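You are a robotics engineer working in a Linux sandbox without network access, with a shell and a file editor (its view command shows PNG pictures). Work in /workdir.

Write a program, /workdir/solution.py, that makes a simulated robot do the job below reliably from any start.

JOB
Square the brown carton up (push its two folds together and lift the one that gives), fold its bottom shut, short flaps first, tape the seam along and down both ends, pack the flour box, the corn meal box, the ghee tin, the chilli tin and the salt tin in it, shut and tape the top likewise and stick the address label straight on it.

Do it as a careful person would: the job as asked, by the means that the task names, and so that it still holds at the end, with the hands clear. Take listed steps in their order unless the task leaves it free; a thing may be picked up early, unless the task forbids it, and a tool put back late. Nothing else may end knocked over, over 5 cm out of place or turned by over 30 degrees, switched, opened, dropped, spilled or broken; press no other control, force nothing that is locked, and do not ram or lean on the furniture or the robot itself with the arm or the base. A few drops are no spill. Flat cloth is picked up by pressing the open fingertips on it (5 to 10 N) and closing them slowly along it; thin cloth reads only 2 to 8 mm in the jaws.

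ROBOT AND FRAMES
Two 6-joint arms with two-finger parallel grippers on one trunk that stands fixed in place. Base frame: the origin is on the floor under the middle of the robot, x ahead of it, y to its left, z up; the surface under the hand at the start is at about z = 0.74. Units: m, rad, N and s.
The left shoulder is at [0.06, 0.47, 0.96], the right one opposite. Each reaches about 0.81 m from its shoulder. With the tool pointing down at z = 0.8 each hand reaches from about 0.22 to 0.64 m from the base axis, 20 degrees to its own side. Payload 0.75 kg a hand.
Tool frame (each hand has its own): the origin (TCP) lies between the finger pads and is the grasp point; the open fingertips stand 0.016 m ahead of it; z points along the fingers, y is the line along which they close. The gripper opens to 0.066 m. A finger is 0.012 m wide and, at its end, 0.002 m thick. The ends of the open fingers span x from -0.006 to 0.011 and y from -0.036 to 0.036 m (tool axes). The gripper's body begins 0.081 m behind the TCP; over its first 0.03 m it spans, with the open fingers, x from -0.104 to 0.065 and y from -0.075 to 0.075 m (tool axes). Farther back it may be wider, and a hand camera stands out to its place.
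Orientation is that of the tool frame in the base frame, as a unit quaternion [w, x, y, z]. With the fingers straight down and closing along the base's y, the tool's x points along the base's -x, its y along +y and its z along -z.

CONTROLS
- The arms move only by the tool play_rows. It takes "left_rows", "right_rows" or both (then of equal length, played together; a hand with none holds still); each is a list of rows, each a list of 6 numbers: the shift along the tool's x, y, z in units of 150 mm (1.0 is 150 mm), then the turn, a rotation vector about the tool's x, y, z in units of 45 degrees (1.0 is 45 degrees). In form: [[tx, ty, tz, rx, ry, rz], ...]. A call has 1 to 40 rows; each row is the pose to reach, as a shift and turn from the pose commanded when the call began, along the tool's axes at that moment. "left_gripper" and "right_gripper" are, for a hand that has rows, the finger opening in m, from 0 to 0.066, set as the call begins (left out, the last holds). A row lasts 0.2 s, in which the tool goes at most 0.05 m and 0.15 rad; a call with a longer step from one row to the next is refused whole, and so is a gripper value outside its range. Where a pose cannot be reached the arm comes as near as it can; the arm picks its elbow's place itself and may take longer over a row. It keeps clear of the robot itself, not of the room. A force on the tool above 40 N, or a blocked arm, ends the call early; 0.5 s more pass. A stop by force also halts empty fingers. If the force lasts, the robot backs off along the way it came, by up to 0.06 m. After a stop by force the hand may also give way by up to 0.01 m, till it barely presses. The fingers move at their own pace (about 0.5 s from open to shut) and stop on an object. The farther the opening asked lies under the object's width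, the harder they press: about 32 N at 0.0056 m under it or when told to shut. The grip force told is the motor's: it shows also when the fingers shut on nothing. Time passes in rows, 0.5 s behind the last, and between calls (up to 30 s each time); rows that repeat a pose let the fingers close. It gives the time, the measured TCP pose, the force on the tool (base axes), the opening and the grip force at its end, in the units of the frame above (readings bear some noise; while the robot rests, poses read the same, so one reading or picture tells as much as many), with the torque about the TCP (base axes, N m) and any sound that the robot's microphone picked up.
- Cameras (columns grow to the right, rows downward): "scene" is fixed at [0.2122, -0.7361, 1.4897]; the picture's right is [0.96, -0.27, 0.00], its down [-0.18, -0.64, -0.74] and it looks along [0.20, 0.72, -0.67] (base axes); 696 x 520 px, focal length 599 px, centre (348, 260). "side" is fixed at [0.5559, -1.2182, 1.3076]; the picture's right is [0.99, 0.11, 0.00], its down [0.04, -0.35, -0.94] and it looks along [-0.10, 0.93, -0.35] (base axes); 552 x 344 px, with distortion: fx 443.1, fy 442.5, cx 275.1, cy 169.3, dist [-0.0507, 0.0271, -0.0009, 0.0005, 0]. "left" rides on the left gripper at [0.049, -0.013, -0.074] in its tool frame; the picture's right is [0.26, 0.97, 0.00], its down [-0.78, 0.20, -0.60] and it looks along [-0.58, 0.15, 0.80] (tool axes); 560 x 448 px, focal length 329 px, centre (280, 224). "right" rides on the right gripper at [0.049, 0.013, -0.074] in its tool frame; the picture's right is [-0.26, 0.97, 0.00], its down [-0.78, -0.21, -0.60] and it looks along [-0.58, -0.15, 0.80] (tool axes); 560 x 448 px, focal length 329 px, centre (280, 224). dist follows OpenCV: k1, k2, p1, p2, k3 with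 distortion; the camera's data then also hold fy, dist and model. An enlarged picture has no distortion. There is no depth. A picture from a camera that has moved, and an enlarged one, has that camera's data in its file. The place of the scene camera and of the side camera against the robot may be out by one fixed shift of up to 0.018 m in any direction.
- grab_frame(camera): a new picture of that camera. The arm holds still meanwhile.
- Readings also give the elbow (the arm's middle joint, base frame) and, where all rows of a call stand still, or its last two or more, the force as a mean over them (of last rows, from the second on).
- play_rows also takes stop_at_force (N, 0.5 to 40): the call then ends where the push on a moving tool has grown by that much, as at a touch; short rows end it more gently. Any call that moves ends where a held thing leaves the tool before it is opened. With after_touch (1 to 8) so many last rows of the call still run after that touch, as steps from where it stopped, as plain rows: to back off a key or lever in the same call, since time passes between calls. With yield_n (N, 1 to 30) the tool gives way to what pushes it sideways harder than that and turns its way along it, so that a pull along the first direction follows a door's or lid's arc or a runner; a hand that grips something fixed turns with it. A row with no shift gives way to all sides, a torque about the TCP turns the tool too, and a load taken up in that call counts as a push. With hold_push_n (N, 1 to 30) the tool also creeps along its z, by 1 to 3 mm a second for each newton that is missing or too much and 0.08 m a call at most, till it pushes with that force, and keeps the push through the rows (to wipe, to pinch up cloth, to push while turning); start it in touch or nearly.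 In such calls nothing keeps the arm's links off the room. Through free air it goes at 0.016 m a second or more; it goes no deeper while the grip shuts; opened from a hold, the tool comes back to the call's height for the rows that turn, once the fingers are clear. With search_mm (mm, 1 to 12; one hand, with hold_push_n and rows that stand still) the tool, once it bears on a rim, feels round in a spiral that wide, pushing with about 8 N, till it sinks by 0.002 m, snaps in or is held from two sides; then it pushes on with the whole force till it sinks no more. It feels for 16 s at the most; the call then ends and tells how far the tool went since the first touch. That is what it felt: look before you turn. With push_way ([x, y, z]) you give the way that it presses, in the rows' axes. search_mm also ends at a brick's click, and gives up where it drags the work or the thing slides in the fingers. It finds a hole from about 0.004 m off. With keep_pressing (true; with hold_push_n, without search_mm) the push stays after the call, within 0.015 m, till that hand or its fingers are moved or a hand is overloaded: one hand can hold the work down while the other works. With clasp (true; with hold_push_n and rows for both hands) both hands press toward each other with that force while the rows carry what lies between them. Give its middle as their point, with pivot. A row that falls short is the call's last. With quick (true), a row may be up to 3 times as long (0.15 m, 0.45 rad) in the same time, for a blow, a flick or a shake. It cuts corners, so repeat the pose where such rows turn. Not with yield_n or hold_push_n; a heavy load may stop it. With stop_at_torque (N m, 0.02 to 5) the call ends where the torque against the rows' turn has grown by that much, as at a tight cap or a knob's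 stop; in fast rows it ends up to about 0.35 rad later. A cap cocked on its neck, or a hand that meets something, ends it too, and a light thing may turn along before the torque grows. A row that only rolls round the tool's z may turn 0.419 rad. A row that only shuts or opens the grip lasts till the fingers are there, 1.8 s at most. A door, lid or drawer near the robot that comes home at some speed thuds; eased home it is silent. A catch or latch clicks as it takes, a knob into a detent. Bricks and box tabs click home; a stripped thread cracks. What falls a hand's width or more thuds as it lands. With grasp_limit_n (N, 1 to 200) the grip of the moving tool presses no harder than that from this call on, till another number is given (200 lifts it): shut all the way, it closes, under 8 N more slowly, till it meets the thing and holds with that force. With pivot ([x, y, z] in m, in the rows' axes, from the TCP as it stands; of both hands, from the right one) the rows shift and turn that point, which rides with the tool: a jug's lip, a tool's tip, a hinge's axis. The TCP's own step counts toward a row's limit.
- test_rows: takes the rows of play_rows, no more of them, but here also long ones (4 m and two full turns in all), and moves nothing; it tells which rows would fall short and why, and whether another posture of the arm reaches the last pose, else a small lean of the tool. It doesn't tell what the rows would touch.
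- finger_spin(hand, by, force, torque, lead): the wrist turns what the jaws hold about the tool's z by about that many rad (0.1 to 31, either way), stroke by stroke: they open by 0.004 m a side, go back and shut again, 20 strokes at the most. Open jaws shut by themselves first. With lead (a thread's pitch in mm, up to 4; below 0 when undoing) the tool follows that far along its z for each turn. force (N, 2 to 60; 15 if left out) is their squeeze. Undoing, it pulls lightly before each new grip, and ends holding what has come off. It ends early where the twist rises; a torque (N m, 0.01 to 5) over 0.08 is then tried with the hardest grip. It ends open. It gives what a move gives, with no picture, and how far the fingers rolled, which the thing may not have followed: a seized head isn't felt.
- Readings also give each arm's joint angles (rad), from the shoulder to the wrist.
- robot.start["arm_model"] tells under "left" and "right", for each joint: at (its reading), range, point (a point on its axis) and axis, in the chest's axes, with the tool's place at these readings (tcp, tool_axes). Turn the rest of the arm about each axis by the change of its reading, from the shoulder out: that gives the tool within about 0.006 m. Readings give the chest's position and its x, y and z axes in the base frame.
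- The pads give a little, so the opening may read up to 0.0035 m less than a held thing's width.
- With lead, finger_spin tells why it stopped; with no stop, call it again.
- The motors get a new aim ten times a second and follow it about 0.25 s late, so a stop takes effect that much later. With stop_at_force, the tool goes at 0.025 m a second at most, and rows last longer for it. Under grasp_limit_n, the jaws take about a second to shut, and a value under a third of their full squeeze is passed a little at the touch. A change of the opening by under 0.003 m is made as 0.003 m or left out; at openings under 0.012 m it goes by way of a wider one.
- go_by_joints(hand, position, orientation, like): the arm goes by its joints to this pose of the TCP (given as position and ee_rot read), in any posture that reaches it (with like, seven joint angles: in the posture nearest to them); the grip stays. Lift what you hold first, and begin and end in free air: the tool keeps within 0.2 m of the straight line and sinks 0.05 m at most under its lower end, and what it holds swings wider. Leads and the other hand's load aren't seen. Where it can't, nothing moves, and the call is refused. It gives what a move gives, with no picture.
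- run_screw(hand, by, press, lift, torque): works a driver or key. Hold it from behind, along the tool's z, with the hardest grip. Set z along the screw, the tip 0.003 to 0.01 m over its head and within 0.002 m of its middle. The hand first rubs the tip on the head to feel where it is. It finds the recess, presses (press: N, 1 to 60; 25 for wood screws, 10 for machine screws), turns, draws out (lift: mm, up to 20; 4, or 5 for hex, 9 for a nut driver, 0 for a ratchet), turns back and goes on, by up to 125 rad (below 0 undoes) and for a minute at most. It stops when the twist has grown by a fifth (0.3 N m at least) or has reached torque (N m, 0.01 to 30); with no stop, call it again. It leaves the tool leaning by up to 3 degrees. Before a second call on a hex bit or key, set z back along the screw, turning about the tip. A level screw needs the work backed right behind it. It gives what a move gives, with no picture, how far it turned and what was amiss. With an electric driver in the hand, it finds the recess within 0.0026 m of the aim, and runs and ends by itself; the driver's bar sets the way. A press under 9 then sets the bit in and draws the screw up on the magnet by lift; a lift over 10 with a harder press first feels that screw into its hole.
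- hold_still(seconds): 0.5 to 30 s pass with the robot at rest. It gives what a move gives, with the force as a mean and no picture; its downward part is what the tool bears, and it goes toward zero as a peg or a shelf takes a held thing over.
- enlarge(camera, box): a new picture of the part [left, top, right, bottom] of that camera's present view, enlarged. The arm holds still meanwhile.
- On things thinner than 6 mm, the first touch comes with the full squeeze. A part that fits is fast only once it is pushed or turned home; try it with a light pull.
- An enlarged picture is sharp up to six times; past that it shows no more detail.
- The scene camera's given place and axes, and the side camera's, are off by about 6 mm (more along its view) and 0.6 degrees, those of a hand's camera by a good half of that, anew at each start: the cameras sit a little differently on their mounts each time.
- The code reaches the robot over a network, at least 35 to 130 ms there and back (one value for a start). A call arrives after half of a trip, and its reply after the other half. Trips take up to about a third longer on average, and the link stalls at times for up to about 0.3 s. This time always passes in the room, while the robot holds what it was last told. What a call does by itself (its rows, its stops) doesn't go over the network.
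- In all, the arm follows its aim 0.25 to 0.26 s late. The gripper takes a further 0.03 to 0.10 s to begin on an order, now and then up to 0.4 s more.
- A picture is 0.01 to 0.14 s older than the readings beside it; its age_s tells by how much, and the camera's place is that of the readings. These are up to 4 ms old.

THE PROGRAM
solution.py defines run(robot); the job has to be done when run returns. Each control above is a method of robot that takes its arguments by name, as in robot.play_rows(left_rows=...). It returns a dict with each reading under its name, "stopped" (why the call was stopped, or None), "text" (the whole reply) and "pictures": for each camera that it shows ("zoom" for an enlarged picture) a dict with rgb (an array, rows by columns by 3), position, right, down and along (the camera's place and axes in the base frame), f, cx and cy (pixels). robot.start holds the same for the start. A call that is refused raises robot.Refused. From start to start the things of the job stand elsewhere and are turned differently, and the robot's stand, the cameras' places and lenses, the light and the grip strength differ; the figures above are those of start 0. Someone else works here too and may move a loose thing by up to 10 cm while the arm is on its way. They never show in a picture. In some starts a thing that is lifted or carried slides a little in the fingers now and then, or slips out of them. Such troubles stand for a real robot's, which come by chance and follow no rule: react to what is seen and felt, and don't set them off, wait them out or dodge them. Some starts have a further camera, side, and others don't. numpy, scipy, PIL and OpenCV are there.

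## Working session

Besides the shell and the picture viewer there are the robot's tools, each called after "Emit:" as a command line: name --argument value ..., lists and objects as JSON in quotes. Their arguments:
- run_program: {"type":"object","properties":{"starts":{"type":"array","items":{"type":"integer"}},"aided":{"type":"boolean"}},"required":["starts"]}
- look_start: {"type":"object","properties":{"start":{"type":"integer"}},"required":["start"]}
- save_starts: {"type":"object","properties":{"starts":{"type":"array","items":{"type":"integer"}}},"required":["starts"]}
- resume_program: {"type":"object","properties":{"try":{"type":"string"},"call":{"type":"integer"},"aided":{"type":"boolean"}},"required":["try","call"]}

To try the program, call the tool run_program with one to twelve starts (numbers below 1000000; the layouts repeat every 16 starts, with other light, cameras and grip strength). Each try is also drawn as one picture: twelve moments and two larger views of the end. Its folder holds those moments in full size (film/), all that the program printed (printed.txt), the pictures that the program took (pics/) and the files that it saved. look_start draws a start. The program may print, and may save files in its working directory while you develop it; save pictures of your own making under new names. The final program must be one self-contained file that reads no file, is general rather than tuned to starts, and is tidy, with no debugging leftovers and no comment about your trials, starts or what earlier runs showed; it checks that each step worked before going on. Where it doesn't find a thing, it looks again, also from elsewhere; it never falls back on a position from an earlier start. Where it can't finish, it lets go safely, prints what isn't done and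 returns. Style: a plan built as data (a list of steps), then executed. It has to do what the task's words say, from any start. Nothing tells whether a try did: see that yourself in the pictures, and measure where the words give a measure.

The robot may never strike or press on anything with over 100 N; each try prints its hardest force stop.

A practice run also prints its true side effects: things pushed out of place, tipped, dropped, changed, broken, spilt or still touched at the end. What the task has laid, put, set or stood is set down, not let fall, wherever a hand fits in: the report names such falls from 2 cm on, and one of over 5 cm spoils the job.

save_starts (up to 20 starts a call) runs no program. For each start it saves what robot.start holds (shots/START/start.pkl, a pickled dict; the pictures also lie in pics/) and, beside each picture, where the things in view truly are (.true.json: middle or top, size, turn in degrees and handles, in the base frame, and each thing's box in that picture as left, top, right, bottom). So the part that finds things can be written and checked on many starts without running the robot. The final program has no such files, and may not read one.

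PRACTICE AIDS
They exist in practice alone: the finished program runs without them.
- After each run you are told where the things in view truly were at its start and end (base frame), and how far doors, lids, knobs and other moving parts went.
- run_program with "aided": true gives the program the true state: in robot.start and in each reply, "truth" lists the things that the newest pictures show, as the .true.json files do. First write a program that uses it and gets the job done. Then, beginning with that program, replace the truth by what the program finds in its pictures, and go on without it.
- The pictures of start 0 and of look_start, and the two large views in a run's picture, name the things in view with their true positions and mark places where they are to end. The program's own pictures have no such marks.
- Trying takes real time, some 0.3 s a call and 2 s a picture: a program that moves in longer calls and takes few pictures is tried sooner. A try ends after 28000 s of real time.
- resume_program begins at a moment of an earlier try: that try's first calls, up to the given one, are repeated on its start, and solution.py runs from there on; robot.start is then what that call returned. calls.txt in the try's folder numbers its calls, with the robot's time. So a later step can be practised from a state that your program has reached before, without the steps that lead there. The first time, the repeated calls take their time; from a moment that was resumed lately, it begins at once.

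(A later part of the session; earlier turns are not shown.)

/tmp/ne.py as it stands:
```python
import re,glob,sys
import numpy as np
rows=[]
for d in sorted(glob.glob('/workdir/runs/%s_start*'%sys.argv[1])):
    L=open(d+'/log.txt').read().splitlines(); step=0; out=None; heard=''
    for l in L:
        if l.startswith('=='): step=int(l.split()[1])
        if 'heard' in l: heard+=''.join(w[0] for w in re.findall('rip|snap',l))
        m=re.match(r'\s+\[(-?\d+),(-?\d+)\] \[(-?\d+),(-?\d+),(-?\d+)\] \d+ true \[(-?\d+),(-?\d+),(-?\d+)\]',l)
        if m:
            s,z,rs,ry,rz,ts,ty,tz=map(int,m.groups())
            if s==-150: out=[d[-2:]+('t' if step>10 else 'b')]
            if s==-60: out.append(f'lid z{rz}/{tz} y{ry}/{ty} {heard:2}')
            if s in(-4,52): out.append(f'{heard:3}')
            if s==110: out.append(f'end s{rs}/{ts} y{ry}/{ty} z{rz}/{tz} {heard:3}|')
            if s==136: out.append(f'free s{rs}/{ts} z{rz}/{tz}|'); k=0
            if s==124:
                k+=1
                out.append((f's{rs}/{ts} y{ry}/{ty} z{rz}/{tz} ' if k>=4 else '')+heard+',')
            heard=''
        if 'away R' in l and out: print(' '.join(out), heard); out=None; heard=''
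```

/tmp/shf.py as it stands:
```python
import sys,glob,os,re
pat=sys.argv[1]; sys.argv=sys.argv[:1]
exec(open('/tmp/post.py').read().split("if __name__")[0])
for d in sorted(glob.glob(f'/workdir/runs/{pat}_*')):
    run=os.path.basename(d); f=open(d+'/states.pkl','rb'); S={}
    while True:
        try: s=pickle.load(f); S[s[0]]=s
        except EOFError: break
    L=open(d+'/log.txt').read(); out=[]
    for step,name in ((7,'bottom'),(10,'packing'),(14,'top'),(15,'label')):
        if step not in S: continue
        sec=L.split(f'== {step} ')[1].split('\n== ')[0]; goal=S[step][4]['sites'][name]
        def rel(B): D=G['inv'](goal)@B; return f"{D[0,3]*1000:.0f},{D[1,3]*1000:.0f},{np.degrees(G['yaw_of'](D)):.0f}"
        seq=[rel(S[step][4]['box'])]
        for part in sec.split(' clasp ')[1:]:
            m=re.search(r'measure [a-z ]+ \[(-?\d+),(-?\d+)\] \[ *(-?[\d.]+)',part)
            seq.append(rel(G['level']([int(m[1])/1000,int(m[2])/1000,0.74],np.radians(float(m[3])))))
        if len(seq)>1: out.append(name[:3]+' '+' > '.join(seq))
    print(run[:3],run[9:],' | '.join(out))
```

```bash
cd /workdir/dev && python3 /tmp/shf.py 118 | head -60; python3 /tmp/ne.py 118 | head -40
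```

```text
118 82 pac 1,34,-1 > 1,4,-1 | top -17,6,-25 > -10,3,-0 | lab 30,-8,-4 > 31,2,-0 > 31,3,1 > 31,3,1
118 83 top -3,-10,-18 > 17,2,-0 | lab 17,-10,-5 > 20,2,-0 > 19,3,-0 > 19,4,-0
118 86 top -6,2,-17 > 2,5,-1 | lab 0,-7,-6 > 4,5,-0
118 87 top -2,-2,-7 > -2,4,-0 | lab -3,-7,-5 > -0,3,-0
118 90 top 3,-10,-13 > 15,3,-1 | lab 14,-10,-5 > 18,2,-0
118 91 bot 2,1,0 > 1,-11,-0 > -1,-10,-0 > -2,-10,-0 > -5,-10,-0 > -6,-11,-0 > -7,-11,-0 | top 5,-12,-22 > 30,4,0 | lab 36,-29,-5 > 40,3,-0 > 40,5,0 > 40,4,0
118 94 bot 1,1,-1 > -2,-5,-1 | top -3,-5,-23 > 23,5,-1 | lab 13,-23,-10 > 26,4,-0 > 26,5,0 > 26,5,0
118 95 top -1,-4,-19 > 14,5,0 | lab 13,-8,-5 > 17,4,0
118 96 top -4,-1,-14 > 3,6,-0 | lab 2,-6,-5 > 5,3,-0
118 98 bot 4,6,-2 > 2,3,-1 | top -3,-4,-16 > 3,5,-0 | lab 4,-17,-10 > 15,3,-0
82b lid z15/15 y1/0 r  rr  rr  end s114/112 y2/2 z12/12 rr | free s137/134 z-6/-3| , r, , s119/123 y-3/-5 z-7/-10 , s118/123 y-5/-7 z-42/-46 rr, s
82t lid z15/15 y1/1 r  rr  rr  end s114/110 y4/5 z8/8 rr | free s136/134 z-3/0| , r, , s117/122 y-1/-3 z-8/-13 , s116/123 y-3/-4 z-44/-50 rr, srs
83b lid z15/15 y3/3 r  rr  rr  end s106/104 y-1/-3 z15/14 rr | free s136/131 z-8/-6| , , r, s113/124 y-2/-2 z-5/-19 , s114/124 y-4/-5 z-41/-54 rr, s
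83t lid z15/14 y1/1 r  rr  rr  end s117/112 y3/7 z7/7 rr | free s136/126 z-7/-10| , r, , s117/123 y-1/5 z-8/-25 , s117/122 y-4/1 z-42/-59 rsr, s
86b lid z15/15 y1/0 r  rrr rr  end s106/102 y0/-6 z15/15 r  | free s136/131 z-6/-2| , r, , s117/124 y-4/-9 z-7/-16 , s116/124 y-4/-10 z-42/-51 rr, s
86t lid z15/15 y2/0 r  rr  rr  end s115/112 y5/5 z9/9 r  | free s137/136 z-6/-3| , r, , s117/123 y-2/-4 z-7/-13 , s115/123 y-3/-3 z-43/-50 rr, s
87b lid z15/14 y1/-1 r  rrr rr  end s105/97 y0/-3 z15/14 rr | free s137/127 z-7/-1| , r, , s124/124 y-3/-6 z-6/-11 , s120/123 y-4/-8 z-44/-50 rr, s
87t lid z15/15 y0/-2 r  rr  rr  end s113/109 y1/-1 z12/12 rr | free s135/132 z-5/-2| , , r, s120/123 y-3/-5 z-9/-12 , s119/123 y-4/-7 z-45/-49 rr, s
90b lid z15/15 y1/-1 r  rrr rr  end s102/99 y-2/-8 z16/15 rr | free s135/131 z-8/-5| r, , , s118/123 y-4/-9 z-4/-11 , s117/122 y-5/-10 z-40/-48 rr, s
90t lid z15/15 y1/-1 r  rr  rr  end s118/116 y5/2 z5/5 rr | free s138/134 z-7/-4| , r, , s117/122 y-1/-2 z-5/-12 , s116/121 y-4/-4 z-42/-50 rr, srs
91b s
91b lid z15/16 y2/0 r  rr  rr  end s112/109 y5/0 z11/12 rr | free s136/130 z-6/-3| r, , r, s107/121 y-2/-6 z-7/-23 , s107/121 y-3/-6 z-43/-59 r, s
91t lid z15/14 y1/1 r  rr  rr  end s117/115 y6/10 z6/5 rr | free s137/135 z-4/-2| r, , r, s112/122 y-2/2 z-8/-21 , s112/122 y-5/-2 z-42/-55 rsr, s
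94b lid z15/15 y0/-2 r  rr  rr  end s111/111 y1/-3 z11/11 rr | free s133/131 z-6/-5| , r, , s117/124 y-2/-7 z-5/-12 , s115/124 y-5/-10 z-40/-49 rr, s
94t lid z15/14 y1/2 r  rr  rr  end s116/117 y3/6 z5/4 rr | free s135/136 z-8/-7| , , r, s114/122 y-2/-1 z-7/-16 , s113/122 y-4/-2 z-41/-50 rr, srs
95b lid z15/15 y-1/-3 r  rrr rr  end s106/103 y-1/-1 z15/15 rr | free s138/134 z-7/-3| , , r, s119/124 y-4/-3 z-5/-12 , s117/125 y-5/-5 z-44/-51 rr, s
95t lid z15/14 y-1/-1 r  rr  rr  end s117/115 y3/6 z5/5 rr | free s136/132 z-6/-3| , r, , s117/122 y-3/-2 z-8/-14 , s116/121 y-4/-1 z-43/-50 rr, srs
96b lid z15/15 y3/0 r  rr  rr  end s115/116 y2/3 z8/7 rr | free s137/138 z-5/-5| , r, , s117/124 y-2/-2 z-8/-13 , s116/124 y-4/-4 z-42/-49 rr, s
96t lid z15/15 y1/1 r  rr  rr  end s115/114 y5/9 z5/5 r  | free s138/139 z-6/-7| , , r, s114/122 y-1/5 z-8/-16 , s113/122 y-4/0 z-43/-52 rrsr, s
98b lid z15/15 y-2/-4 r  rrr rr  end s104/99 y-4/-8 z15/15 rr | free s137/134 z-7/-4| , r, , s118/122 y-1/-5 z-8/-13 , s117/124 y-5/-8 z-42/-50 rr, s
98t lid z15/15 y1/0 r  rr  rr  end s115/113 y2/2 z9/8 rr | free s137/135 z-8/-5| , r, , s118/123 y0/-4 z-6/-11 , s117/124 y-4/-5 z-41/-48 rr, s
```

```bash
cd /workdir/dev && ./sec 118_start91 7 200 | head -120; echo ------; ./sec 118_start95 3 220 | head -60
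```

```text
== 7 tape the bottom (call 166, 374 s, view 34)
 watch [394,-10] 155.0 0.93 154
 spot tape gun [619,-160] off [2,2] 0.1
 TURN GUN
 site [387,10] 155 [36,13,9,10,124,37,16,13]
 site [432,40] 90 [12,17,20,175,172,225,41]
 site [407,60] 135 [13,18,10,101,48,25,31]
 site [407,50] 155 [92,14,51,30,104,51,11,44]
 site [402,20] 160 [16,30,161,59,46,20]
 measure bottom up [394,-11] [155. 85.3 90.6 90. 90. 0.8] 0.72 208 views 35
 box off by [0,2] 0.0
 Bb=53 C[362,-82,866] y-25 t90 Fb=53 Ft=1 L=89 Lb=90 Rb=88
 taped? False [0. 0.] [85. 91. 90. 90.]
 CHECK FAILED tape the bottom
 clasp L lag=[-1,2,-2] g=66.0 R lag=[1,1,2] g=65.7 Bb=52 Bt=0 C[362,-83,866] y-25 t90 Fb=53 Ft=1 L=89 Lb=90 Rb=88
 over L lag=[-1,1,0] g=66.0 R lag=[0,0,1] g=65.7 Bb=52 Bt=0 C[368,-68,866] y-25 t90 Fb=53 Ft=1 L=89 Lb=90 Rb=88
 down L lag=[-2,0,-2] g=66.0 R lag=[-1,-1,0] g=65.7 Bb=52 Bt=0 C[370,-67,866] y-25 t90 Fb=53 Ft=1 L=89 Lb=90 Rb=88
 measure bottom up [401,0] [154.6 81.4 90.1 90. 89.9 0.9] 0.74 208 views 37
 box off by [0,2] -0.4
 Bb=52 C[367,-71,866] y-25 t90 Fb=53 Ft=1 L=89 Lb=90 Rb=88
 clasp L lag=[-1,2,-2] g=66.0 R lag=[0,1,2] g=65.7 Bb=52 Bt=0 C[367,-73,866] y-25 t90 Fb=52 Ft=1 Lb=90 Rb=88
 over L lag=[-1,1,0] g=66.0 R lag=[-1,1,2] g=65.7 Bb=52 Bt=0 C[370,-68,866] y-25 t90 Fb=52 Ft=1 L=89 Lb=90 Rb=88
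 down L lag=[-2,0,-1] g=66.0 R lag=[-1,0,0] g=65.7 Bb=52 Bt=0 C[371,-68,866] y-25 t90 Fb=52 Ft=1 L=89 Lb=90 Rb=88
 measure bottom up [402,-1] [154.6 81.5 86.6 89.9 89.9 0.8] 0.71 197 views 39
 box off by [0,2] -0.4
 Bb=52 C[369,-71,866] y-25 t90 Fb=52 Ft=1 L=89 Lb=90 Rb=88
 clasp L lag=[0,2,-2] g=66.0 R lag=[0,3,2] g=65.7 Bb=52 Bt=0 C[368,-73,866] y-25 t90 Fb=52 Ft=1 Lb=90 Rb=88
 over L lag=[-1,1,0] g=66.0 R lag=[-1,1,2] g=65.7 Bb=52 Bt=0 C[371,-69,866] y-25 t90 Fb=52 Ft=1 L=89 Lb=90 Rb=88
 down L lag=[0,0,0] g=66.0 R lag=[-1,0,0] g=65.7 Bb=52 Bt=0 C[371,-69,866] y-25 t90 Fb=52 Ft=1 L=89 Lb=90 Rb=88
 measure bottom up [403,-2] [154.5 79.5 85. 89.9 89.9 0.8] 0.74 192 views 41
 box off by [0,2] -0.5
 Bb=52 C[369,-72,866] y-25 t90 Fb=52 Ft=1 L=89 Lb=90 Rb=88
 watch [402,-2] 154.5 0.82 124
 spot tape gun [620,-158] off [2,2] 0.4
 track tape gun [1,0] 0.2 1 0.91 129 view 44
 shut R lag=[3,2,15] g=21.9
 gun in hand: handle off [4,-1,15] roller off [5,2,14] turn [-0.4 0.6 0.7] gap 22
 grip force 24.7
 gun in hand: handle off [0,1,16] roller off [0,11,43] turn [ 1.3 -8.6 3.2] gap 22
 watch [411,18] 154.4 0.87 124
 pressed L lag=[0,-2,0] g=35.7 Bb=90 C[377,-56,866] y-25 t90 Fb=90 L=89 Lb=91 Rb=90
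 box off by [1,5] -0.6
 Bb=90 C[377,-56,866] y-25 t90 Fb=90 L=89 Lb=91 Rb=90
 [-150,50] [-149,34,45] 22 true [-150,77,37] axis [ 0.01 1. -0.03] phi 9 box [-1,5] 0.6 F 25
 [-137,22] [-135,4,21] 22 true [-140,46,12] axis [ 0.05 1. -0.04] phi 5 box [-1,5] 0.6 F 24
 line up: seam 1 0.56 roller 42 miss 38 0.17 view 46
 [-137,22] [-139,6,16] 22 true [-143,8,10] axis [ 0. 0.97 -0.23] phi 6 box [-1,5] 0.6 F 23
 line up: seam 1 0.65 roller 9 miss 3 0.44 view 47
 [-137,-66] [-137,5,-66] 22 true [-142,5,-73] axis [ 0.01 0.97 -0.25] phi -2 box [-1,5] 0.6 F 1
 [-122,-66] [-103,-2,-66] 23 true [-122,-2,-78] axis [-0.02 0.97 -0.25] phi 0 box [-1,5] 0.6 F 25
 [-122,-62] [-103,-2,-65] 23 true [-124,-2,-76] axis [-0.01 0.97 -0.24] phi 1 box [-1,5] 0.6 F 15
 [-122,-58] [-102,-3,-60] 23 true [-123,0,-72] axis [-0.04 0.97 -0.24] phi 1 box [-1,5] 0.6 F 16
 [-122,-54] [-102,-3,-57] 23 true [-124,0,-69] axis [-0.03 0.97 -0.23] phi 2 box [-1,5] 0.6 F 16
 [-122,-50] [-101,-5,-50] 23 true [-125,-1,-62] axis [-0.02 0.97 -0.23] phi 3 box [-1,5] 0.6 F 22
 [-122,-46] [-102,-4,-49] 23 true [-123,3,-61] axis [-0.03 0.98 -0.22] phi 3 box [-1,5] 0.6 F 24
 [-122,-42] [-101,-3,-45] 23 true [-123,3,-56] axis [-0.05 0.97 -0.22] phi 3 box [-1,5] 0.6 F 23
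 [-122,-38] [-101,-4,-40] 23 true [-121,5,-52] axis [-0.06 0.98 -0.21] phi 4 box [-1,5] 0.6 F 23
 heard rip 555.0
 [-122,-34] [-101,-3,-37] 23 true [-124,6,-49] axis [-0.05 0.98 -0.21] phi 5 box [-1,5] 0.6 F 22
 [-122,-30] [-101,-2,-35] 23 true [-123,6,-46] axis [-0.05 0.98 -0.2 ] phi 5 box [-1,5] 0.6 F 21
 [-122,-26] [-101,-2,-30] 23 true [-123,7,-41] axis [-0.05 0.98 -0.2 ] phi 6 box [-1,5] 0.6 F 22
 [-122,-22] [-101,0,-29] 23 true [-124,9,-40] axis [-0.05 0.98 -0.19] phi 7 box [-1,5] 0.6 F 16
 [-122,-18] [-101,-2,-25] 23 true [-123,9,-36] axis [-0.06 0.98 -0.19] phi 7 box [-1,5] 0.6 F 17
 [-122,-14] [-101,-1,-20] 23 true [-123,10,-30] axis [-0.05 0.98 -0.19] phi 8 box [-1,5] 0.6 F 15
 [-122,-10] [-100,-1,-16] 23 true [-123,12,-27] axis [-0.11 0.98 -0.18] phi 8 box [-1,5] 0.6 F 15
 [-122,-6] [-100,-2,-10] 23 true [-123,11,-21] axis [-0.09 0.98 -0.17] phi 9 box [-1,5] 0.6 F 14
 [-122,-2] [-100,-2,-7] 23 true [-123,11,-17] axis [-0.09 0.98 -0.17] phi 9 box [-1,5] 0.6 F 15
 [-122,2] [-101,-3,-2] 23 true [-123,11,-13] axis [-0.09 0.98 -0.17] phi 9 box [-1,5] 0.6 F 14
 [-124,2] [-125,3,0] 22 true [-140,19,-11] axis [-0.03 0.99 -0.17] phi 8 box [-1,4] 0.6 F 10
 [-137,22] [-136,3,22] 22 true [-151,20,12] axis [-0.03 0.99 -0.17] phi 8 box [-1,4] 0.6 F 19
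 line up: seam 1 0.69 roller 26 miss 23 0.27 view 48
 [-137,22] [-138,3,16] 22 true [-148,-4,10] axis [-0.06 0.96 -0.28] phi 7 box [-1,4] 0.6 F 21
 line up: seam 1 0.7 roller 63 miss 60 0.09 view 49
 heard snap 569.8
 away R lag=[-1,-3,2] g=22.0 Bb=90 C[377,-56,866] y-25 t90 Fb=90 L=89 Lb=91 Rb=92
 gun in hand: handle off [2,0,19] roller off [-1,10,62] turn [ -0.2 -13.6 3.3] gap 22
 gun down R lag=[5,-1,5] g=21.9
 gun in hand: handle off [7,-1,13] roller off [7,0,5] turn [-0.5 2.7 0.1] gap 22
 spot tape gun [620,-160] off [0,2] 0.1
 measure bottom up [413,16] [154.8 81.2 89.3 90. 90. 1.2] 0.69 204 views 50
 box off by [-1,3] -0.2
 Bb=53 C[380,-55,866] y-25 t90 Fb=53 Ft=1 L=89 Lb=90 Rb=88
 taped? False [0. 0.] [81. 89. 90. 90.]
 CHECK FAILED tape the bottom
 clasp L lag=[-2,3,-2] g=65.8 R lag=[0,2,3] g=65.9 Bb=53 Bt=1 C[380,-56,866] y-25 t90 Fb=53 Ft=1 L=89 Lb=90 Rb=88
 over L lag=[-3,0,0] g=65.8 R lag=[0,-1,2] g=65.9 Bb=53 Bt=1 C[374,-69,866] y-25 t90 Fb=53 Ft=1 L=89 Lb=90 Rb=88
 down L lag=[-3,0,-1] g=65.8 R lag=[1,-2,1] g=65.9 Bb=53 Bt=1 C[375,-69,866] y-25 t90 Fb=53 Ft=1 L=89 Lb=90 Rb=88
 measure bottom up [406,-3] [154.7 80.3 86.6 90. 90. 1.3] 0.77 202 views 52
 box off by [0,2] -0.3
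 Bb=53 C[372,-73,866] y-25 t90 Fb=53 Ft=1 L=89 Lb=90 Rb=88
 clasp L lag=[-1,2,0] g=65.8 R lag=[0,1,3] g=65.9 Bb=53 Bt=1 C[372,-74,866] y-25 t90 Fb=53 Ft=1 Lb=90 Rb=88
 over L lag=[-1,0,1] g=65.8 R lag=[-1,0,4] g=65.9 Bb=53 Bt=1 C[375,-70,866] y-25 t90 Fb=53 Ft=1 L=89 Lb=90 Rb=88
 down L lag=[-1,0,-1] g=65.8 R lag=[-1,0,3] g=65.9 Bb=53 Bt=1 C[375,-70,866] y-25 t90 Fb=53 Ft=1 L=89 Lb=90 Rb=88
 measure bottom up [407,-2] [154.7 77.5 84.7 89.9 89.9 1.4] 0.78 199 views 54
 box off by [0,2] -0.3
 Bb=53 C[373,-73,866] y-25 t90 Fb=53 Ft=1 L=89 Lb=90 Rb=88
 clasp L lag=[0,2,-2] g=65.8 R lag=[0,1,3] g=65.9 Bb=53 Bt=1 C[373,-74,866] y-25 t90 Fb=53 Ft=1 Lb=90 Rb=88
 over L lag=[-2,0,0] g=65.8 R lag=[-1,0,3] g=65.9 Bb=53 Bt=1 C[375,-70,866] y-25 t90 Fb=53 Ft=1 L=89 Lb=90 Rb=88
 down L lag=[-1,0,-2] g=65.8 R lag=[0,-1,1] g=65.9 Bb=53 Bt=1 C[376,-70,866] y-25 t90 Fb=53 Ft=1 L=89 Lb=90 Rb=88
 measure bottom up [408,-3] [154.6 77.3 81.9 89.9 89.9 1.5] 0.75 207 views 56
 box off by [0,2] -0.4
 Bb=53 C[374,-73,866] y-25 t90 Fb=53 Ft=1 L=89 Lb=90 Rb=88
 watch [407,-3] 154.4 0.83 125
 spot tape gun [622,-161] off [2,1] -0.1
 track tape gun [-2,-2] 0.1 -4 0.91 130 view 59
 shut R lag=[2,2,13] g=22.1
 gun in hand: handle off [2,-1,13] roller off [3,3,12] turn [0.2 0.1 1.2] gap 22
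 grip force 24.4
 gun in hand: handle off [1,0,12] roller off [1,4,32] turn [-0.1 -6.1 1.3] gap 22
 watch [413,10] 155.2 0.87 121
 pressed L lag=[0,-3,0] g=35.3 Bb=90 C[380,-64,866] y-24 t90 Fb=90 L=88 Lb=90 Rb=90
 box off by [1,4] -0.7
 Bb=90 C[380,-64,866] y-24 t90 Fb=90 L=88 Lb=90 Rb=90
 [-150,50] [-149,34,46] 22 true [-148,64,38] axis [ 0.05 1. -0.08] phi 8 box [-1,4] 0.7 F 24
 [-137,22] [-135,5,21] 22 true [-136,34,13] axis [ 0.03 1. -0.08] phi 5 box [-1,4] 0.7 F 23
 line up: seam 1 0.46 roller 35 miss 30 0.3 view 61
 [-137,22] [-137,5,17] 22 true [-137,1,12] axis [ 0.02 0.97 -0.24] phi 4 box [-1,4] 0.7 F 23
 line up: seam 1 0.48 roller 2 miss -3 0.48 view 62
 [-137,-66] [-137,4,-66] 22 true [-134,3,-71] axis [ 0.03 0.97 -0.23] phi -4 box [-1,4] 0.7 F 1
 [-122,-66] [-102,-2,-67] 24 true [-122,-2,-79] axis [-0. 0.97 -0.23] phi 1 box [-1,4] 0.7 F 21
------
== 3 square the carton up (call 83, 162 s, view 31)
 slid L lag=[-8,-2,-3] g=0.0 R lag=[-6,0,-7] g=0.0 Bb=0 Bt=0 C[396,146,742] y-81 t0 Fb=0 Ft=0 L=2 Lb=0 Lt=0
 measure flat [405,69] [-82.5] 1.0 354 views 31
 flat off by [1,-3] -0.5
 to2 span=353 slack=4 L lag=[-3,1,0] g=40.5 R lag=[1,-3,1] g=18.0 Bb=0 C[397,147,744] y-82 t1 L=2 Lb=0 Lt=0 Rb=-0 Rt=0
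 to10 span=352 slack=4 L lag=[-4,2,-1] g=40.5 R lag=[0,-2,-1] g=18.7 Bb=0 C[398,146,744] y-82 t1 L=11 Lb=0 Lt=0 Rb=-0 Rt=0
 to35 span=340 slack=3 L lag=[-2,2,1] g=40.5 R lag=[2,-1,-3] g=16.7 Bb=0 C[397,138,743] y-82 t0 L=36 Lb=0 Lt=0 Rb=-0 Rt=0
 to45 span=333 slack=-1 L lag=[-1,0,1] g=40.5 R lag=[3,1,1] g=16.7 Bb=0 C[398,124,743] y-82 t1 L=44 Lb=0 Lt=0 Rb=-0 Rt=0
 to92 span=245 slack=7 L lag=[0,3,-1] g=40.5 R lag=[7,-3,-2] g=16.0 Bb=0 C[412,3,748] y-83 t3 L=97 Lb=0 Lt=0 Rb=-0 Rt=0
 press L lag=[-1,3,-1] g=40.5 R lag=[6,-1,-1] g=15.6 Bb=0 C[413,3,748] y-83 t3 L=99 Lb=0 Lt=0 Rb=-0 Rt=0
 STOPPED stopped in row 3 (left hand): the force on the tool passed its limit at 40 N (the readings are from after the 216.0
 over L lag=[-8,-8,2] g=40.5 R lag=[-32,27,-14] g=17.0 Bt=0 C[433,-14,749] y-82 t4 L=135 Lb=-0 Lt=-0 Rb=-0 Rt=0
 back L lag=[0,0,3] g=40.5 R lag=[-6,8,-8] g=16.0 Bb=0 C[421,1,742] y-83 t0 L=92 Lb=-0 Lt=-0 Rb=-0 Rt=0
 free L lag=[0,0,3] g=40.5 R lag=[-3,9,-10] g=16.0 Bb=0 C[421,1,742] y-83 t0 Fb=0 Ft=0 L=92 Lb=-0 Lt=-0
 measure tube [422,1] [-83.1 -1.3] 0.93 248 views 33
 tube Bb=0 Bt=0 C[421,1,742] y-83 t0 L=92 Lb=-0 Lt=-0 Rb=-0
```

```bash
cd /workdir/dev && ./fin /tmp/final.py; wc /tmp/final.py; awk 'length>140 {print FILENAME": "FNR": "length}' /tmp/final.py
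```

```text
2168 lines; longest 160 ; over 140: 10
undefined: []
unused top: [] twice: []
attrs never read: []
suspicious: []
  2168  13618 101641 /tmp/final.py
/tmp/final.py: 652: 142
/tmp/final.py: 772: 143
/tmp/final.py: 809: 160
/tmp/final.py: 1002: 143
/tmp/final.py: 1040: 148
/tmp/final.py: 1369: 145
/tmp/final.py: 1371: 141
/tmp/final.py: 1375: 144
/tmp/final.py: 1376: 150
/tmp/final.py: 1921: 144
```

```bash
cd /workdir/dev && ./sec 118_start91 7 200 | sed -n '120,200p'; cat j3.py | head -420
```

```text
 [-122,-66] [-102,-2,-67] 24 true [-122,-2,-79] axis [-0. 0.97 -0.23] phi 1 box [-1,4] 0.7 F 21
 [-122,-62] [-102,-2,-65] 24 true [-122,-2,-76] axis [-0. 0.97 -0.23] phi 1 box [-1,4] 0.7 F 14
 [-122,-58] [-102,-2,-61] 24 true [-124,-2,-72] axis [-0.01 0.97 -0.23] phi 1 box [-1,4] 0.7 F 15
 [-122,-54] [-101,-1,-58] 24 true [-122,-1,-69] axis [-0.01 0.97 -0.23] phi 1 box [-1,4] 0.7 F 17
 [-122,-50] [-101,-3,-52] 24 true [-122,-2,-63] axis [-0. 0.97 -0.23] phi 2 box [-1,4] 0.7 F 24
 [-122,-46] [-101,-3,-48] 24 true [-122,-3,-59] axis [-0.01 0.97 -0.23] phi 3 box [-1,4] 0.7 F 25
 [-122,-42] [-101,-2,-44] 24 true [-122,-1,-55] axis [-0.02 0.97 -0.23] phi 3 box [-1,4] 0.7 F 25
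 heard rip 754.2
 [-122,-38] [-101,-3,-41] 24 true [-122,-2,-51] axis [-0.01 0.97 -0.23] phi 4 box [-1,4] 0.7 F 24
 [-122,-34] [-101,-3,-37] 24 true [-122,-2,-48] axis [-0.02 0.97 -0.23] phi 5 box [-1,4] 0.7 F 24
 [-122,-30] [-101,-2,-34] 24 true [-123,-1,-44] axis [-0.02 0.97 -0.23] phi 6 box [-1,4] 0.7 F 21
 [-122,-26] [-101,0,-32] 24 true [-121,-1,-41] axis [ 0. 0.97 -0.22] phi 6 box [-1,4] 0.7 F 17
 heard rip 757.4
 [-122,-22] [-100,-1,-27] 24 true [-121,-1,-36] axis [-0.01 0.97 -0.23] phi 6 box [-1,4] 0.7 F 23
 [-122,-18] [-100,-2,-21] 24 true [-121,-1,-30] axis [-0.02 0.97 -0.23] phi 7 box [-1,4] 0.7 F 22
 [-122,-14] [-100,-3,-19] 24 true [-122,-2,-28] axis [-0.01 0.97 -0.23] phi 8 box [-1,4] 0.7 F 20
 [-122,-10] [-100,-1,-17] 24 true [-122,-2,-26] axis [-0.02 0.97 -0.23] phi 8 box [-1,4] 0.7 F 15
 heard rip 760.4
 [-122,-6] [-100,-3,-9] 24 true [-124,-3,-18] axis [ 0. 0.97 -0.23] phi 9 box [-1,4] 0.7 F 14
 [-122,-2] [-100,-3,-6] 24 true [-122,-3,-14] axis [-0. 0.97 -0.23] phi 9 box [-1,4] 0.7 F 14
 [-124,-2] [-124,3,-5] 22 true [-124,4,-12] axis [ 0.01 0.97 -0.22] phi 4 box [-1,4] 0.7 F 8
 [-88,32] [-86,-4,27] 22 true [-87,-4,19] axis [ 0. 0.97 -0.22] phi 12 box [-1,4] 0.7 F 21
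 line up: seam 0 0.47 roller -3 miss 1 0.5 view 63
 [-88,26] [-86,-2,23] 22 true [-87,-4,15] axis [ 0.01 0.97 -0.23] phi 12 box [-1,4] 0.7 F 20
 heard rip 768.1
 [-88,16] [-88,-6,23] 22 true [-89,-9,16] axis [ 0.01 0.97 -0.26] phi 12 box [-1,4] 0.7 F 17
 heard rip 769.2
 [-85,16] [-86,0,15] 22 true [-86,-1,15] axis [ 0. 0.97 -0.23] phi 12 box [-1,4] 0.7 F 7
 heard rip 771.0
 [-60,16] [-67,2,15] 22 true [-68,0,16] axis [ 0. 0.97 -0.22] phi 13 box [-1,4] 0.7 F 16
 beside L lag=[-3,-2,-4] g=50.2 Bb=90 C[380,-64,866] y-24 t90 Fb=90 L=88 Lb=91 Rb=91
 box off by [1,4] -0.7
 Bb=90 C[380,-64,866] y-24 t90 Fb=90 L=88 Lb=91 Rb=91
 heard rip, rip 783.9
 [-4,16] [-8,-1,15] 22 true [-9,-4,15] axis [ 0.02 0.97 -0.24] phi 12 box [-1,4] 0.7 F 15
 heard rip, rip 786.9
 [52,16] [48,-1,15] 22 true [46,-6,15] axis [ 0.02 0.97 -0.24] phi 12 box [-1,4] 0.7 F 13
 heard rip, rip 789.9
 [110,16] [112,5,11] 22 true [109,0,12] axis [ 0.02 0.97 -0.22] phi 12 box [-1,4] 0.7 F 8
 [116,24] [116,-2,27] 22 true [114,-7,26] axis [ 0. 0.97 -0.24] phi 12 box [-1,4] 0.7 F 11
 [136,-9] [136,-3,-6] 22 true [130,-9,-3] axis [-0.23 0.96 -0.14] phi 56 box [-1,4] 0.7 F 1
 heard rip 796.5
 [124,-9] [126,-4,-12] 22 true [124,-11,-11] axis [-0.23 0.96 -0.15] phi 54 box [-1,4] 0.7 F 20
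 [124,-9] [118,-3,-10] 23 true [123,-10,-17] axis [-0.2 0.97 -0.17] phi 52 box [-1,4] 0.7 F 19
 heard rip 798.1
 [124,-9] [108,-1,-9] 24 true [123,-6,-25] axis [-0.14 0.97 -0.2 ] phi 48 box [-1,4] 0.7 F 16
 [124,-9] [107,-2,-7] 24 true [121,-6,-23] axis [-0.12 0.97 -0.22] phi 49 box [-1,4] 0.7 F 14
 heard rip 803.5
 [124,-47] [107,-3,-43] 24 true [121,-6,-59] axis [-0.11 0.97 -0.22] phi 49 box [-1,4] 0.7 F 6
 heard snap 809.0
 away R lag=[-1,-1,0] g=23.6 Bb=90 C[380,-64,866] y-24 t90 Fb=90 L=88 Lb=90 Rb=91
 gun in hand: handle off [6,-4,13] roller off [-1,-25,34] turn [ 7.5 -8.6 -6.3] gap 24
 gun down R lag=[2,1,6] g=21.8
 gun in hand: handle off [9,0,12] roller off [8,-4,8] turn [-3.1 1.9 -1.2] gap 22
 spot tape gun [620,-160] off [-6,7] 1.1
 measure bottom up [412,8] [156. 82.8 91.1 90. 90. 1.6] 0.86 302 views 64
 box off by [-1,3] 0.0
 Bb=90 C[380,-64,866] y-24 t90 Fb=90 Ft=-0 L=88 Lb=90 Rb=90
 taped? True [1. 1.] [83. 91. 90. 90.]


# ---------------------------------------------------------------- tape

def gun_poses(job, F):
    """The right hand's way to the handle of the gun that lies at F, and up from there."""
    T = shifted(F, 0.029 * UP) @ ON_HANDLE
    return [above(job.R, T, 0.2), backed(T, 0.06), T, above(job.R, T, 0.28)]


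def handy(job, F, then):
    """Whether the right arm can take the gun at F and go on to the poses then without turning its wrist over."""
    poses = [job.R.drawn_in(T) for T in gun_poses(job, F) + then]
    return any(job.R.room(q, poses) > 0.08 for q in job.R.postures(poses[0]))


def turn_gun(job, F, then):
    """Slide the gun, with the hand the other way round on its handle, from F to its place, turned so that it lies handy."""
    R = job.R
    log("   TURN GUN")  #D
    goals = [job.gun_home @ level([0, 0, 0], rad(turn)) for turn in (0, -8, -16, -24, 8, 16, 24)]
    job.gun_home = next((G for G in goals if handy(job, G, then)), None)
    if job.gun_home is None:
        raise Trouble("the tape gun lies out of the hand's range")
    way = [gun_poses(job, blend(F, job.gun_home, s))[2] @ level([0, 0, 0], math.pi) for s in np.linspace(0, 1, 4)]
    job.ready(R, [above(R, way[0], 0.15)] + way)
    job.move({R: above(R, way[0], 0.05)}, grips={R: 0.066})
    job.settle(R)
    job.move({R: way[0]}, step=0.012)
    job.move({}, grips={R: 0}, rest=4, grasp_limit_n=200)
    job.move({R: way}, step=0.01, turn=0.06, rest=1)
    job.move({}, grips={R: 0.055}, rest=2)
    job.move({R: above(R, way[-1], 0.2)})
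    job.spots["tape gun"] = job.gun_home


def take_gun(job, then):
    """Take the tape gun by its handle, in a posture that suits the poses then, and lift it.

    Returns False, without it, if it has been moved or had to be turned, since the box may then be in the way."""
    R = job.R
    for _ in range(8):
        F = seek(job, "tape gun")
        if not job.has_gun and apart(F, job.gun_home)[0] > 0.04:
            job.gun_home = F
            return False
        if not handy(job, F, then):
            turn_gun(job, F, then)
            return False
        job.ready(R, gun_poses(job, F) + then)
        job.move({R: gun_poses(job, F)[1]}, grips={R: 0.055})
        seen = track("tape gun", job.view(R), F)
        _, _, T, lifted = gun_poses(job, F if seen is None else seen)
        if seen is not None:
            job.spots["tape gun"] = seen
            job.settle(R)
            job.move({R: [backed(T, 0.04), T]}, step=0.012)
            job.move({}, grips={R: 0}, rest=4, grasp_limit_n=200)
            job.move({}, grips={R: 0}, rest=4, grasp_limit_n=11)
            brief("shut", "R", False); check_gun(job, ON_HANDLE)  #D
            if holds_gun(job):
                job.has_gun = True
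                grip_gun(job, SAGGED)
                if not job.move({R: [shifted(T, 0.12 * UP), lifted]}, step=0.02) and holds_gun(job):
                    job.move({}, grips={R: 0}, rest=3, grasp_limit_n=200)
                    log("      grip force", job.last["right_gripper_force"])  #D
                    R.trim = np.zeros(3)
                    check_gun(job, SAGGED)  #D
                    return True
                R.hold(None)
        job.move({}, grips={R: 0.066}, rest=2)
        job.move({R: lifted})
    raise Trouble("the tape gun could not be picked up")


def holds_gun(job):
    return 0.017 < job.R.gap < 0.027


def grip_gun(job, H):
    """Note that the right hand is at H in the gun's frame."""
    job.grip = H
    job.R.hold(4.0, at(inv(H), [0.025, 0, -0.004]), at(inv(H), ROLLER))


def put_gun_back(job):
    """Lay the gun down where it was taken: its head touches first, and the handle turns back in the fingers."""
    R, T = job.R, gun_poses(job, job.gun_home)[2]
    R.trim = np.zeros(3)
    job.move({R: [above(R, shifted(T, -0.03 * Y), 0.28), shifted(T, 0.12 * UP)]})
    job.settle(R)
    job.move({R: shifted(T, 0.02 * UP)}, step=0.012)
    R.hold(None)
    job.move({R: T}, step=0.006, rest=1)
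    brief("gun down", "R", False); check_gun(job, ON_HANDLE)  #D
    job.move({}, grips={R: 0.045}, rest=2)
    job.move({R: [shifted(T, 0.05 * UP), above(R, T, 0.25)]})
    job.move({}, grips={R: 0.066})
    job.spots["tape gun"], job.has_gun = job.gun_home, False
    check_spot(job, "tape gun")  #D


class Snag(Trouble):
    """The tape gun did not run as it should."""


def run_gun(job, places, along=0, up=0, step=0.007):
    """Lead the gun through places (see gun_at), pushing along the seam and upward. Returns what was heard."""
    B, R = job.box, job.R
    stopped = job.move({R: [B @ gun_at(job.lid, *place) @ job.grip for place in places]}, pushes={R: along * B[:3, 0] + up * UP}, step=step)
    check_roller(job, job.lid, places[-1])  #D
    behind = (at(R.aim, R.contact) - at(R.T, R.contact)) @ B[:3, 0]
    if stopped or not holds_gun(job) or up and behind > 0.022:
        raise Snag
    return job.listen()


def rips(sounds):
    """How often the tape was heard to unroll before it snapped."""
    return sounds.split("snap")[0].count("rip")


def line_up(job):
    """Learn how the gun hangs in the fingers, from where the left camera sees its roller against the seam."""
    B, view = job.box @ pose(job.top * UP), job.view(job.L)
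    roller = at(inv(B) @ job.R.T @ inv(job.grip), ROLLER)
    ys = np.arange(-0.09, 0.0901, 0.001)
    across = lambda image, *ends: view.sample(image, view.pixels(at(B, np.linspace(*ends, 20)[:, None] + ys[:, None] * Y))).mean(0)
    lid = np.log(across(view.light, -0.065 * X, -0.035 * X) + 0.05)
    line = (np.minimum(np.roll(lid, 4), np.roll(lid, -4)) - lid) * (np.abs(ys) < 0.02)
    seam = ys[np.argmax(line)] * (line.max() > 0.15)
    band = across((2 * view.colour("orange") - 1) * (1 - view.hidden), *(roller * [1, 0, 1] + [0.01, 0, z] for z in (-0.004, 0.016)))
    match = np.convolve(band, np.r_[-np.ones(6), np.ones(49), -np.ones(6)] / 61, "same")
    miss = ys[np.argmax(match)] - seam - roller[1]
    log("      line up: seam", mm(seam), round(line.max(), 2), "roller", mm(ys[np.argmax(match)] - seam), "miss", mm(miss), round(match.max(), 2), "view", view.n)  #D
    if match.max() < 0.1:
        raise Snag
    grip_gun(job, swung(job.grip, job.grip[:3, 3], Y, miss / 0.18))


def ripped_at(heights, z, sounds):
    """The heights at which the tape has ripped since it last snapped, after these sounds at the height z."""
    *before, after = sounds.split("snap")
    return heights * (not before) + [z] * ("rip" in after)


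def up_the_far_end(job):
    """Roll the tape up to the edge, whose height shows by where it takes; it rips for each finger's breadth that it sticks."""
    run_gun(job, [BEFORE_THE_FAR_END], step=0.03)
    for force in (6, 6.8, 5.3):
        for _ in range(2):
            run_gun(job, [on_far_end(0.022, 0.015)], step=0.015)
            line_up(job)
        run_gun(job, [on_far_end(-0.066, 0.015)], step=0.02)
        job.settle(job.R)
        z, heard = -0.07, []
        while z < np.clip(heard[0] + 0.036 if heard else 0, -0.016, 0.002):
            z += 0.004
            heard = ripped_at(heard, z, run_gun(job, [on_far_end(z)], force))
        heard = ripped_at(heard, z, run_gun(job, [on_far_end(z, 0.002)]))
        if len(heard) > 2:
            break
    return len(heard) > 1


def roll_to(job, s):
    """Roll the gun along the lid, whose height shows by where the roller comes to rest. Returns what was heard."""
    R, sounds = job.R, run_gun(job, [on_seam(s)], 0, -6, 0.005)
    if s < 0.08:
        job.lid += np.clip(at(R.T, R.contact)[2] - at(R.aim, R.contact)[2] + 0.001, -0.008, 0.008)
    return sounds


def onto_the_lid(job):
    """Lift the roller over the far edge and roll it on till the tape holds the flaps."""
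    run_gun(job, [(-0.124, 0.026, 8), on_seam(-0.088, 0.016)])
    line_up(job)
    sounds = run_gun(job, [on_seam(-0.088, 0.01)]) + "".join(roll_to(job, s) for s in (-0.088, -0.085, -0.06))
    return "snap" not in sounds and rips(sounds)


def along_the_seam(job):
    """Move the left hand off the seam, which the tape now holds, and roll on to the near edge."""
    L, B, top = job.L, job.box, job.top
    job.move({L: B @ over_seam(top, 0.01)}, rest=1)
    job.move({L: [B @ over_seam(top, 0.03, 0.06), B @ over_seam(top, 0.07, 0.12), B @ shifted(over_seam(top, 0.08, 0.12), -0.16 * Y)]})
    job.ready(L, [B @ shifted(beside_seam(top, 0.06), -0.04 * Y), B @ beside_seam(top, 0)])
    job.move({L: B @ beside_seam(top, 0.03)}, grips={L: 0.05})
    job.move({L: B @ beside_seam(top, 0.004)}, pushes={L: -16 * UP}, step=0.01)
    brief("beside", "L"); check_box(job)  #D
    stretches = (roll_to(job, s) for s in (-0.004, 0.052, 0.11))
    return all("snap" not in sounds and rips(sounds) for sounds in stretches)


def down_the_near_end(job):
    """Lift the roller over the near edge and roll it down the wall."""
    run_gun(job, [on_seam(0.116, 0.008)])
    run_gun(job, [on_near_end(0.02, 0.008), on_near_end(-0.009, 0.012)], step=0.012)
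    job.settle(job.R)
    sounds = "".join(run_gun(job, [on_near_end(-0.009)], -force) for force in (2, 3.5, 5, 6))
    return rips(sounds + run_gun(job, [on_near_end(-0.047)], -6, 0, 0.002)) > 1


def hold_flaps(job):
    """Press both long flaps down, with the left hand's fingers astride the seam."""
    L, B, top = job.L, job.box, job.top
    job.ready(L, [B @ over_seam(top, 0.1), B @ over_seam(top, 0)])
    job.move({L: B @ over_seam(top, 0.07)}, grips={L: 0.066})
    job.settle(L)
    job.move({L: B @ over_seam(top, 0.013)}, pushes={L: -8 * UP}, step=0.01)
    job.move({}, grips={L: 0.035}, pushes={L: -8 * UP}, rest=1)
    job.move({L: B @ over_seam(top, 0.004)}, pushes={L: -20 * UP}, step=0.01, rest=1)
    brief("pressed", "L"); check_box(job)  #D


def tape(job):
    """Hold the long flaps down, run the gun up the far end, along the seam and down the near end, and pull it off there."""
    L, R = job.L, job.R
    box = watch_box(job, job.views[0])
    job.lid, job.unbroken = job.top, False
    if not take_gun(job, [job.box @ gun_at(job.top, *place) @ SAGGED for place in GUN_PLACES]):
        return choose_sites(job)
    right = box()[:3, 1]
    hold_flaps(job)
    job.listen()
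    with contextlib.suppress(Snag):
        job.unbroken = all(stroke(job) for stroke in (up_the_far_end, onto_the_lid, along_the_seam, down_the_near_end))
    off = shifted(R.aim, -0.003 * R.push)
    job.move({R: off}, step=0.008)
    for _ in range(3):
        if not job.move({R: [shifted(off, 0.13 * right + 0.02 * UP), shifted(off, 0.2 * right + 0.15 * UP)]}, step=0.02):
            break
    brief("away", "R"); check_gun(job, SAGGED)  #D
    job.move({L: shifted(L.aim, 0.006 * UP)})
    job.move({L: [shifted(L.aim, 0.04 * UP), shifted(L.aim, 0.09 * UP - 0.1 * right)]}, grips={L: 0.066})
    put_gun_back(job)


def taped(job):
    """Whether the tape was heard to come off in one piece from end to end, and is seen all along the seam, redder than the board."""
    seen = False
    points = np.array([np.linspace([-0.095, y, job.top], [0.095, y, job.top], 20) for y in (-0.008, 0.008)])
    for view in job.views:
        left, middle, right = (view.sample(view.warm, view.pixels(at(job.box, points + aside * Y))) for aside in (-0.052, 0, 0.052))
        seen |= middle > np.maximum(left, right) + 0.1
    log("   taped?", job.unbroken, seen.mean(1), job.flaps.round())  #D
    return job.unbroken and seen.mean(1).min() > 0.88 and job.flaps[:2].min() > 70


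def tape_bottom(job):
    shift_box(job, "bottom", TAPING[HIGH])
    tape(job)
    measure_box(job, job.box, 90, 90)


def tape_top(job):
    shift_box(job, "top", TAPING[LOW])
    tape(job)
    measure_box(job, job.box, 90, 90)
```

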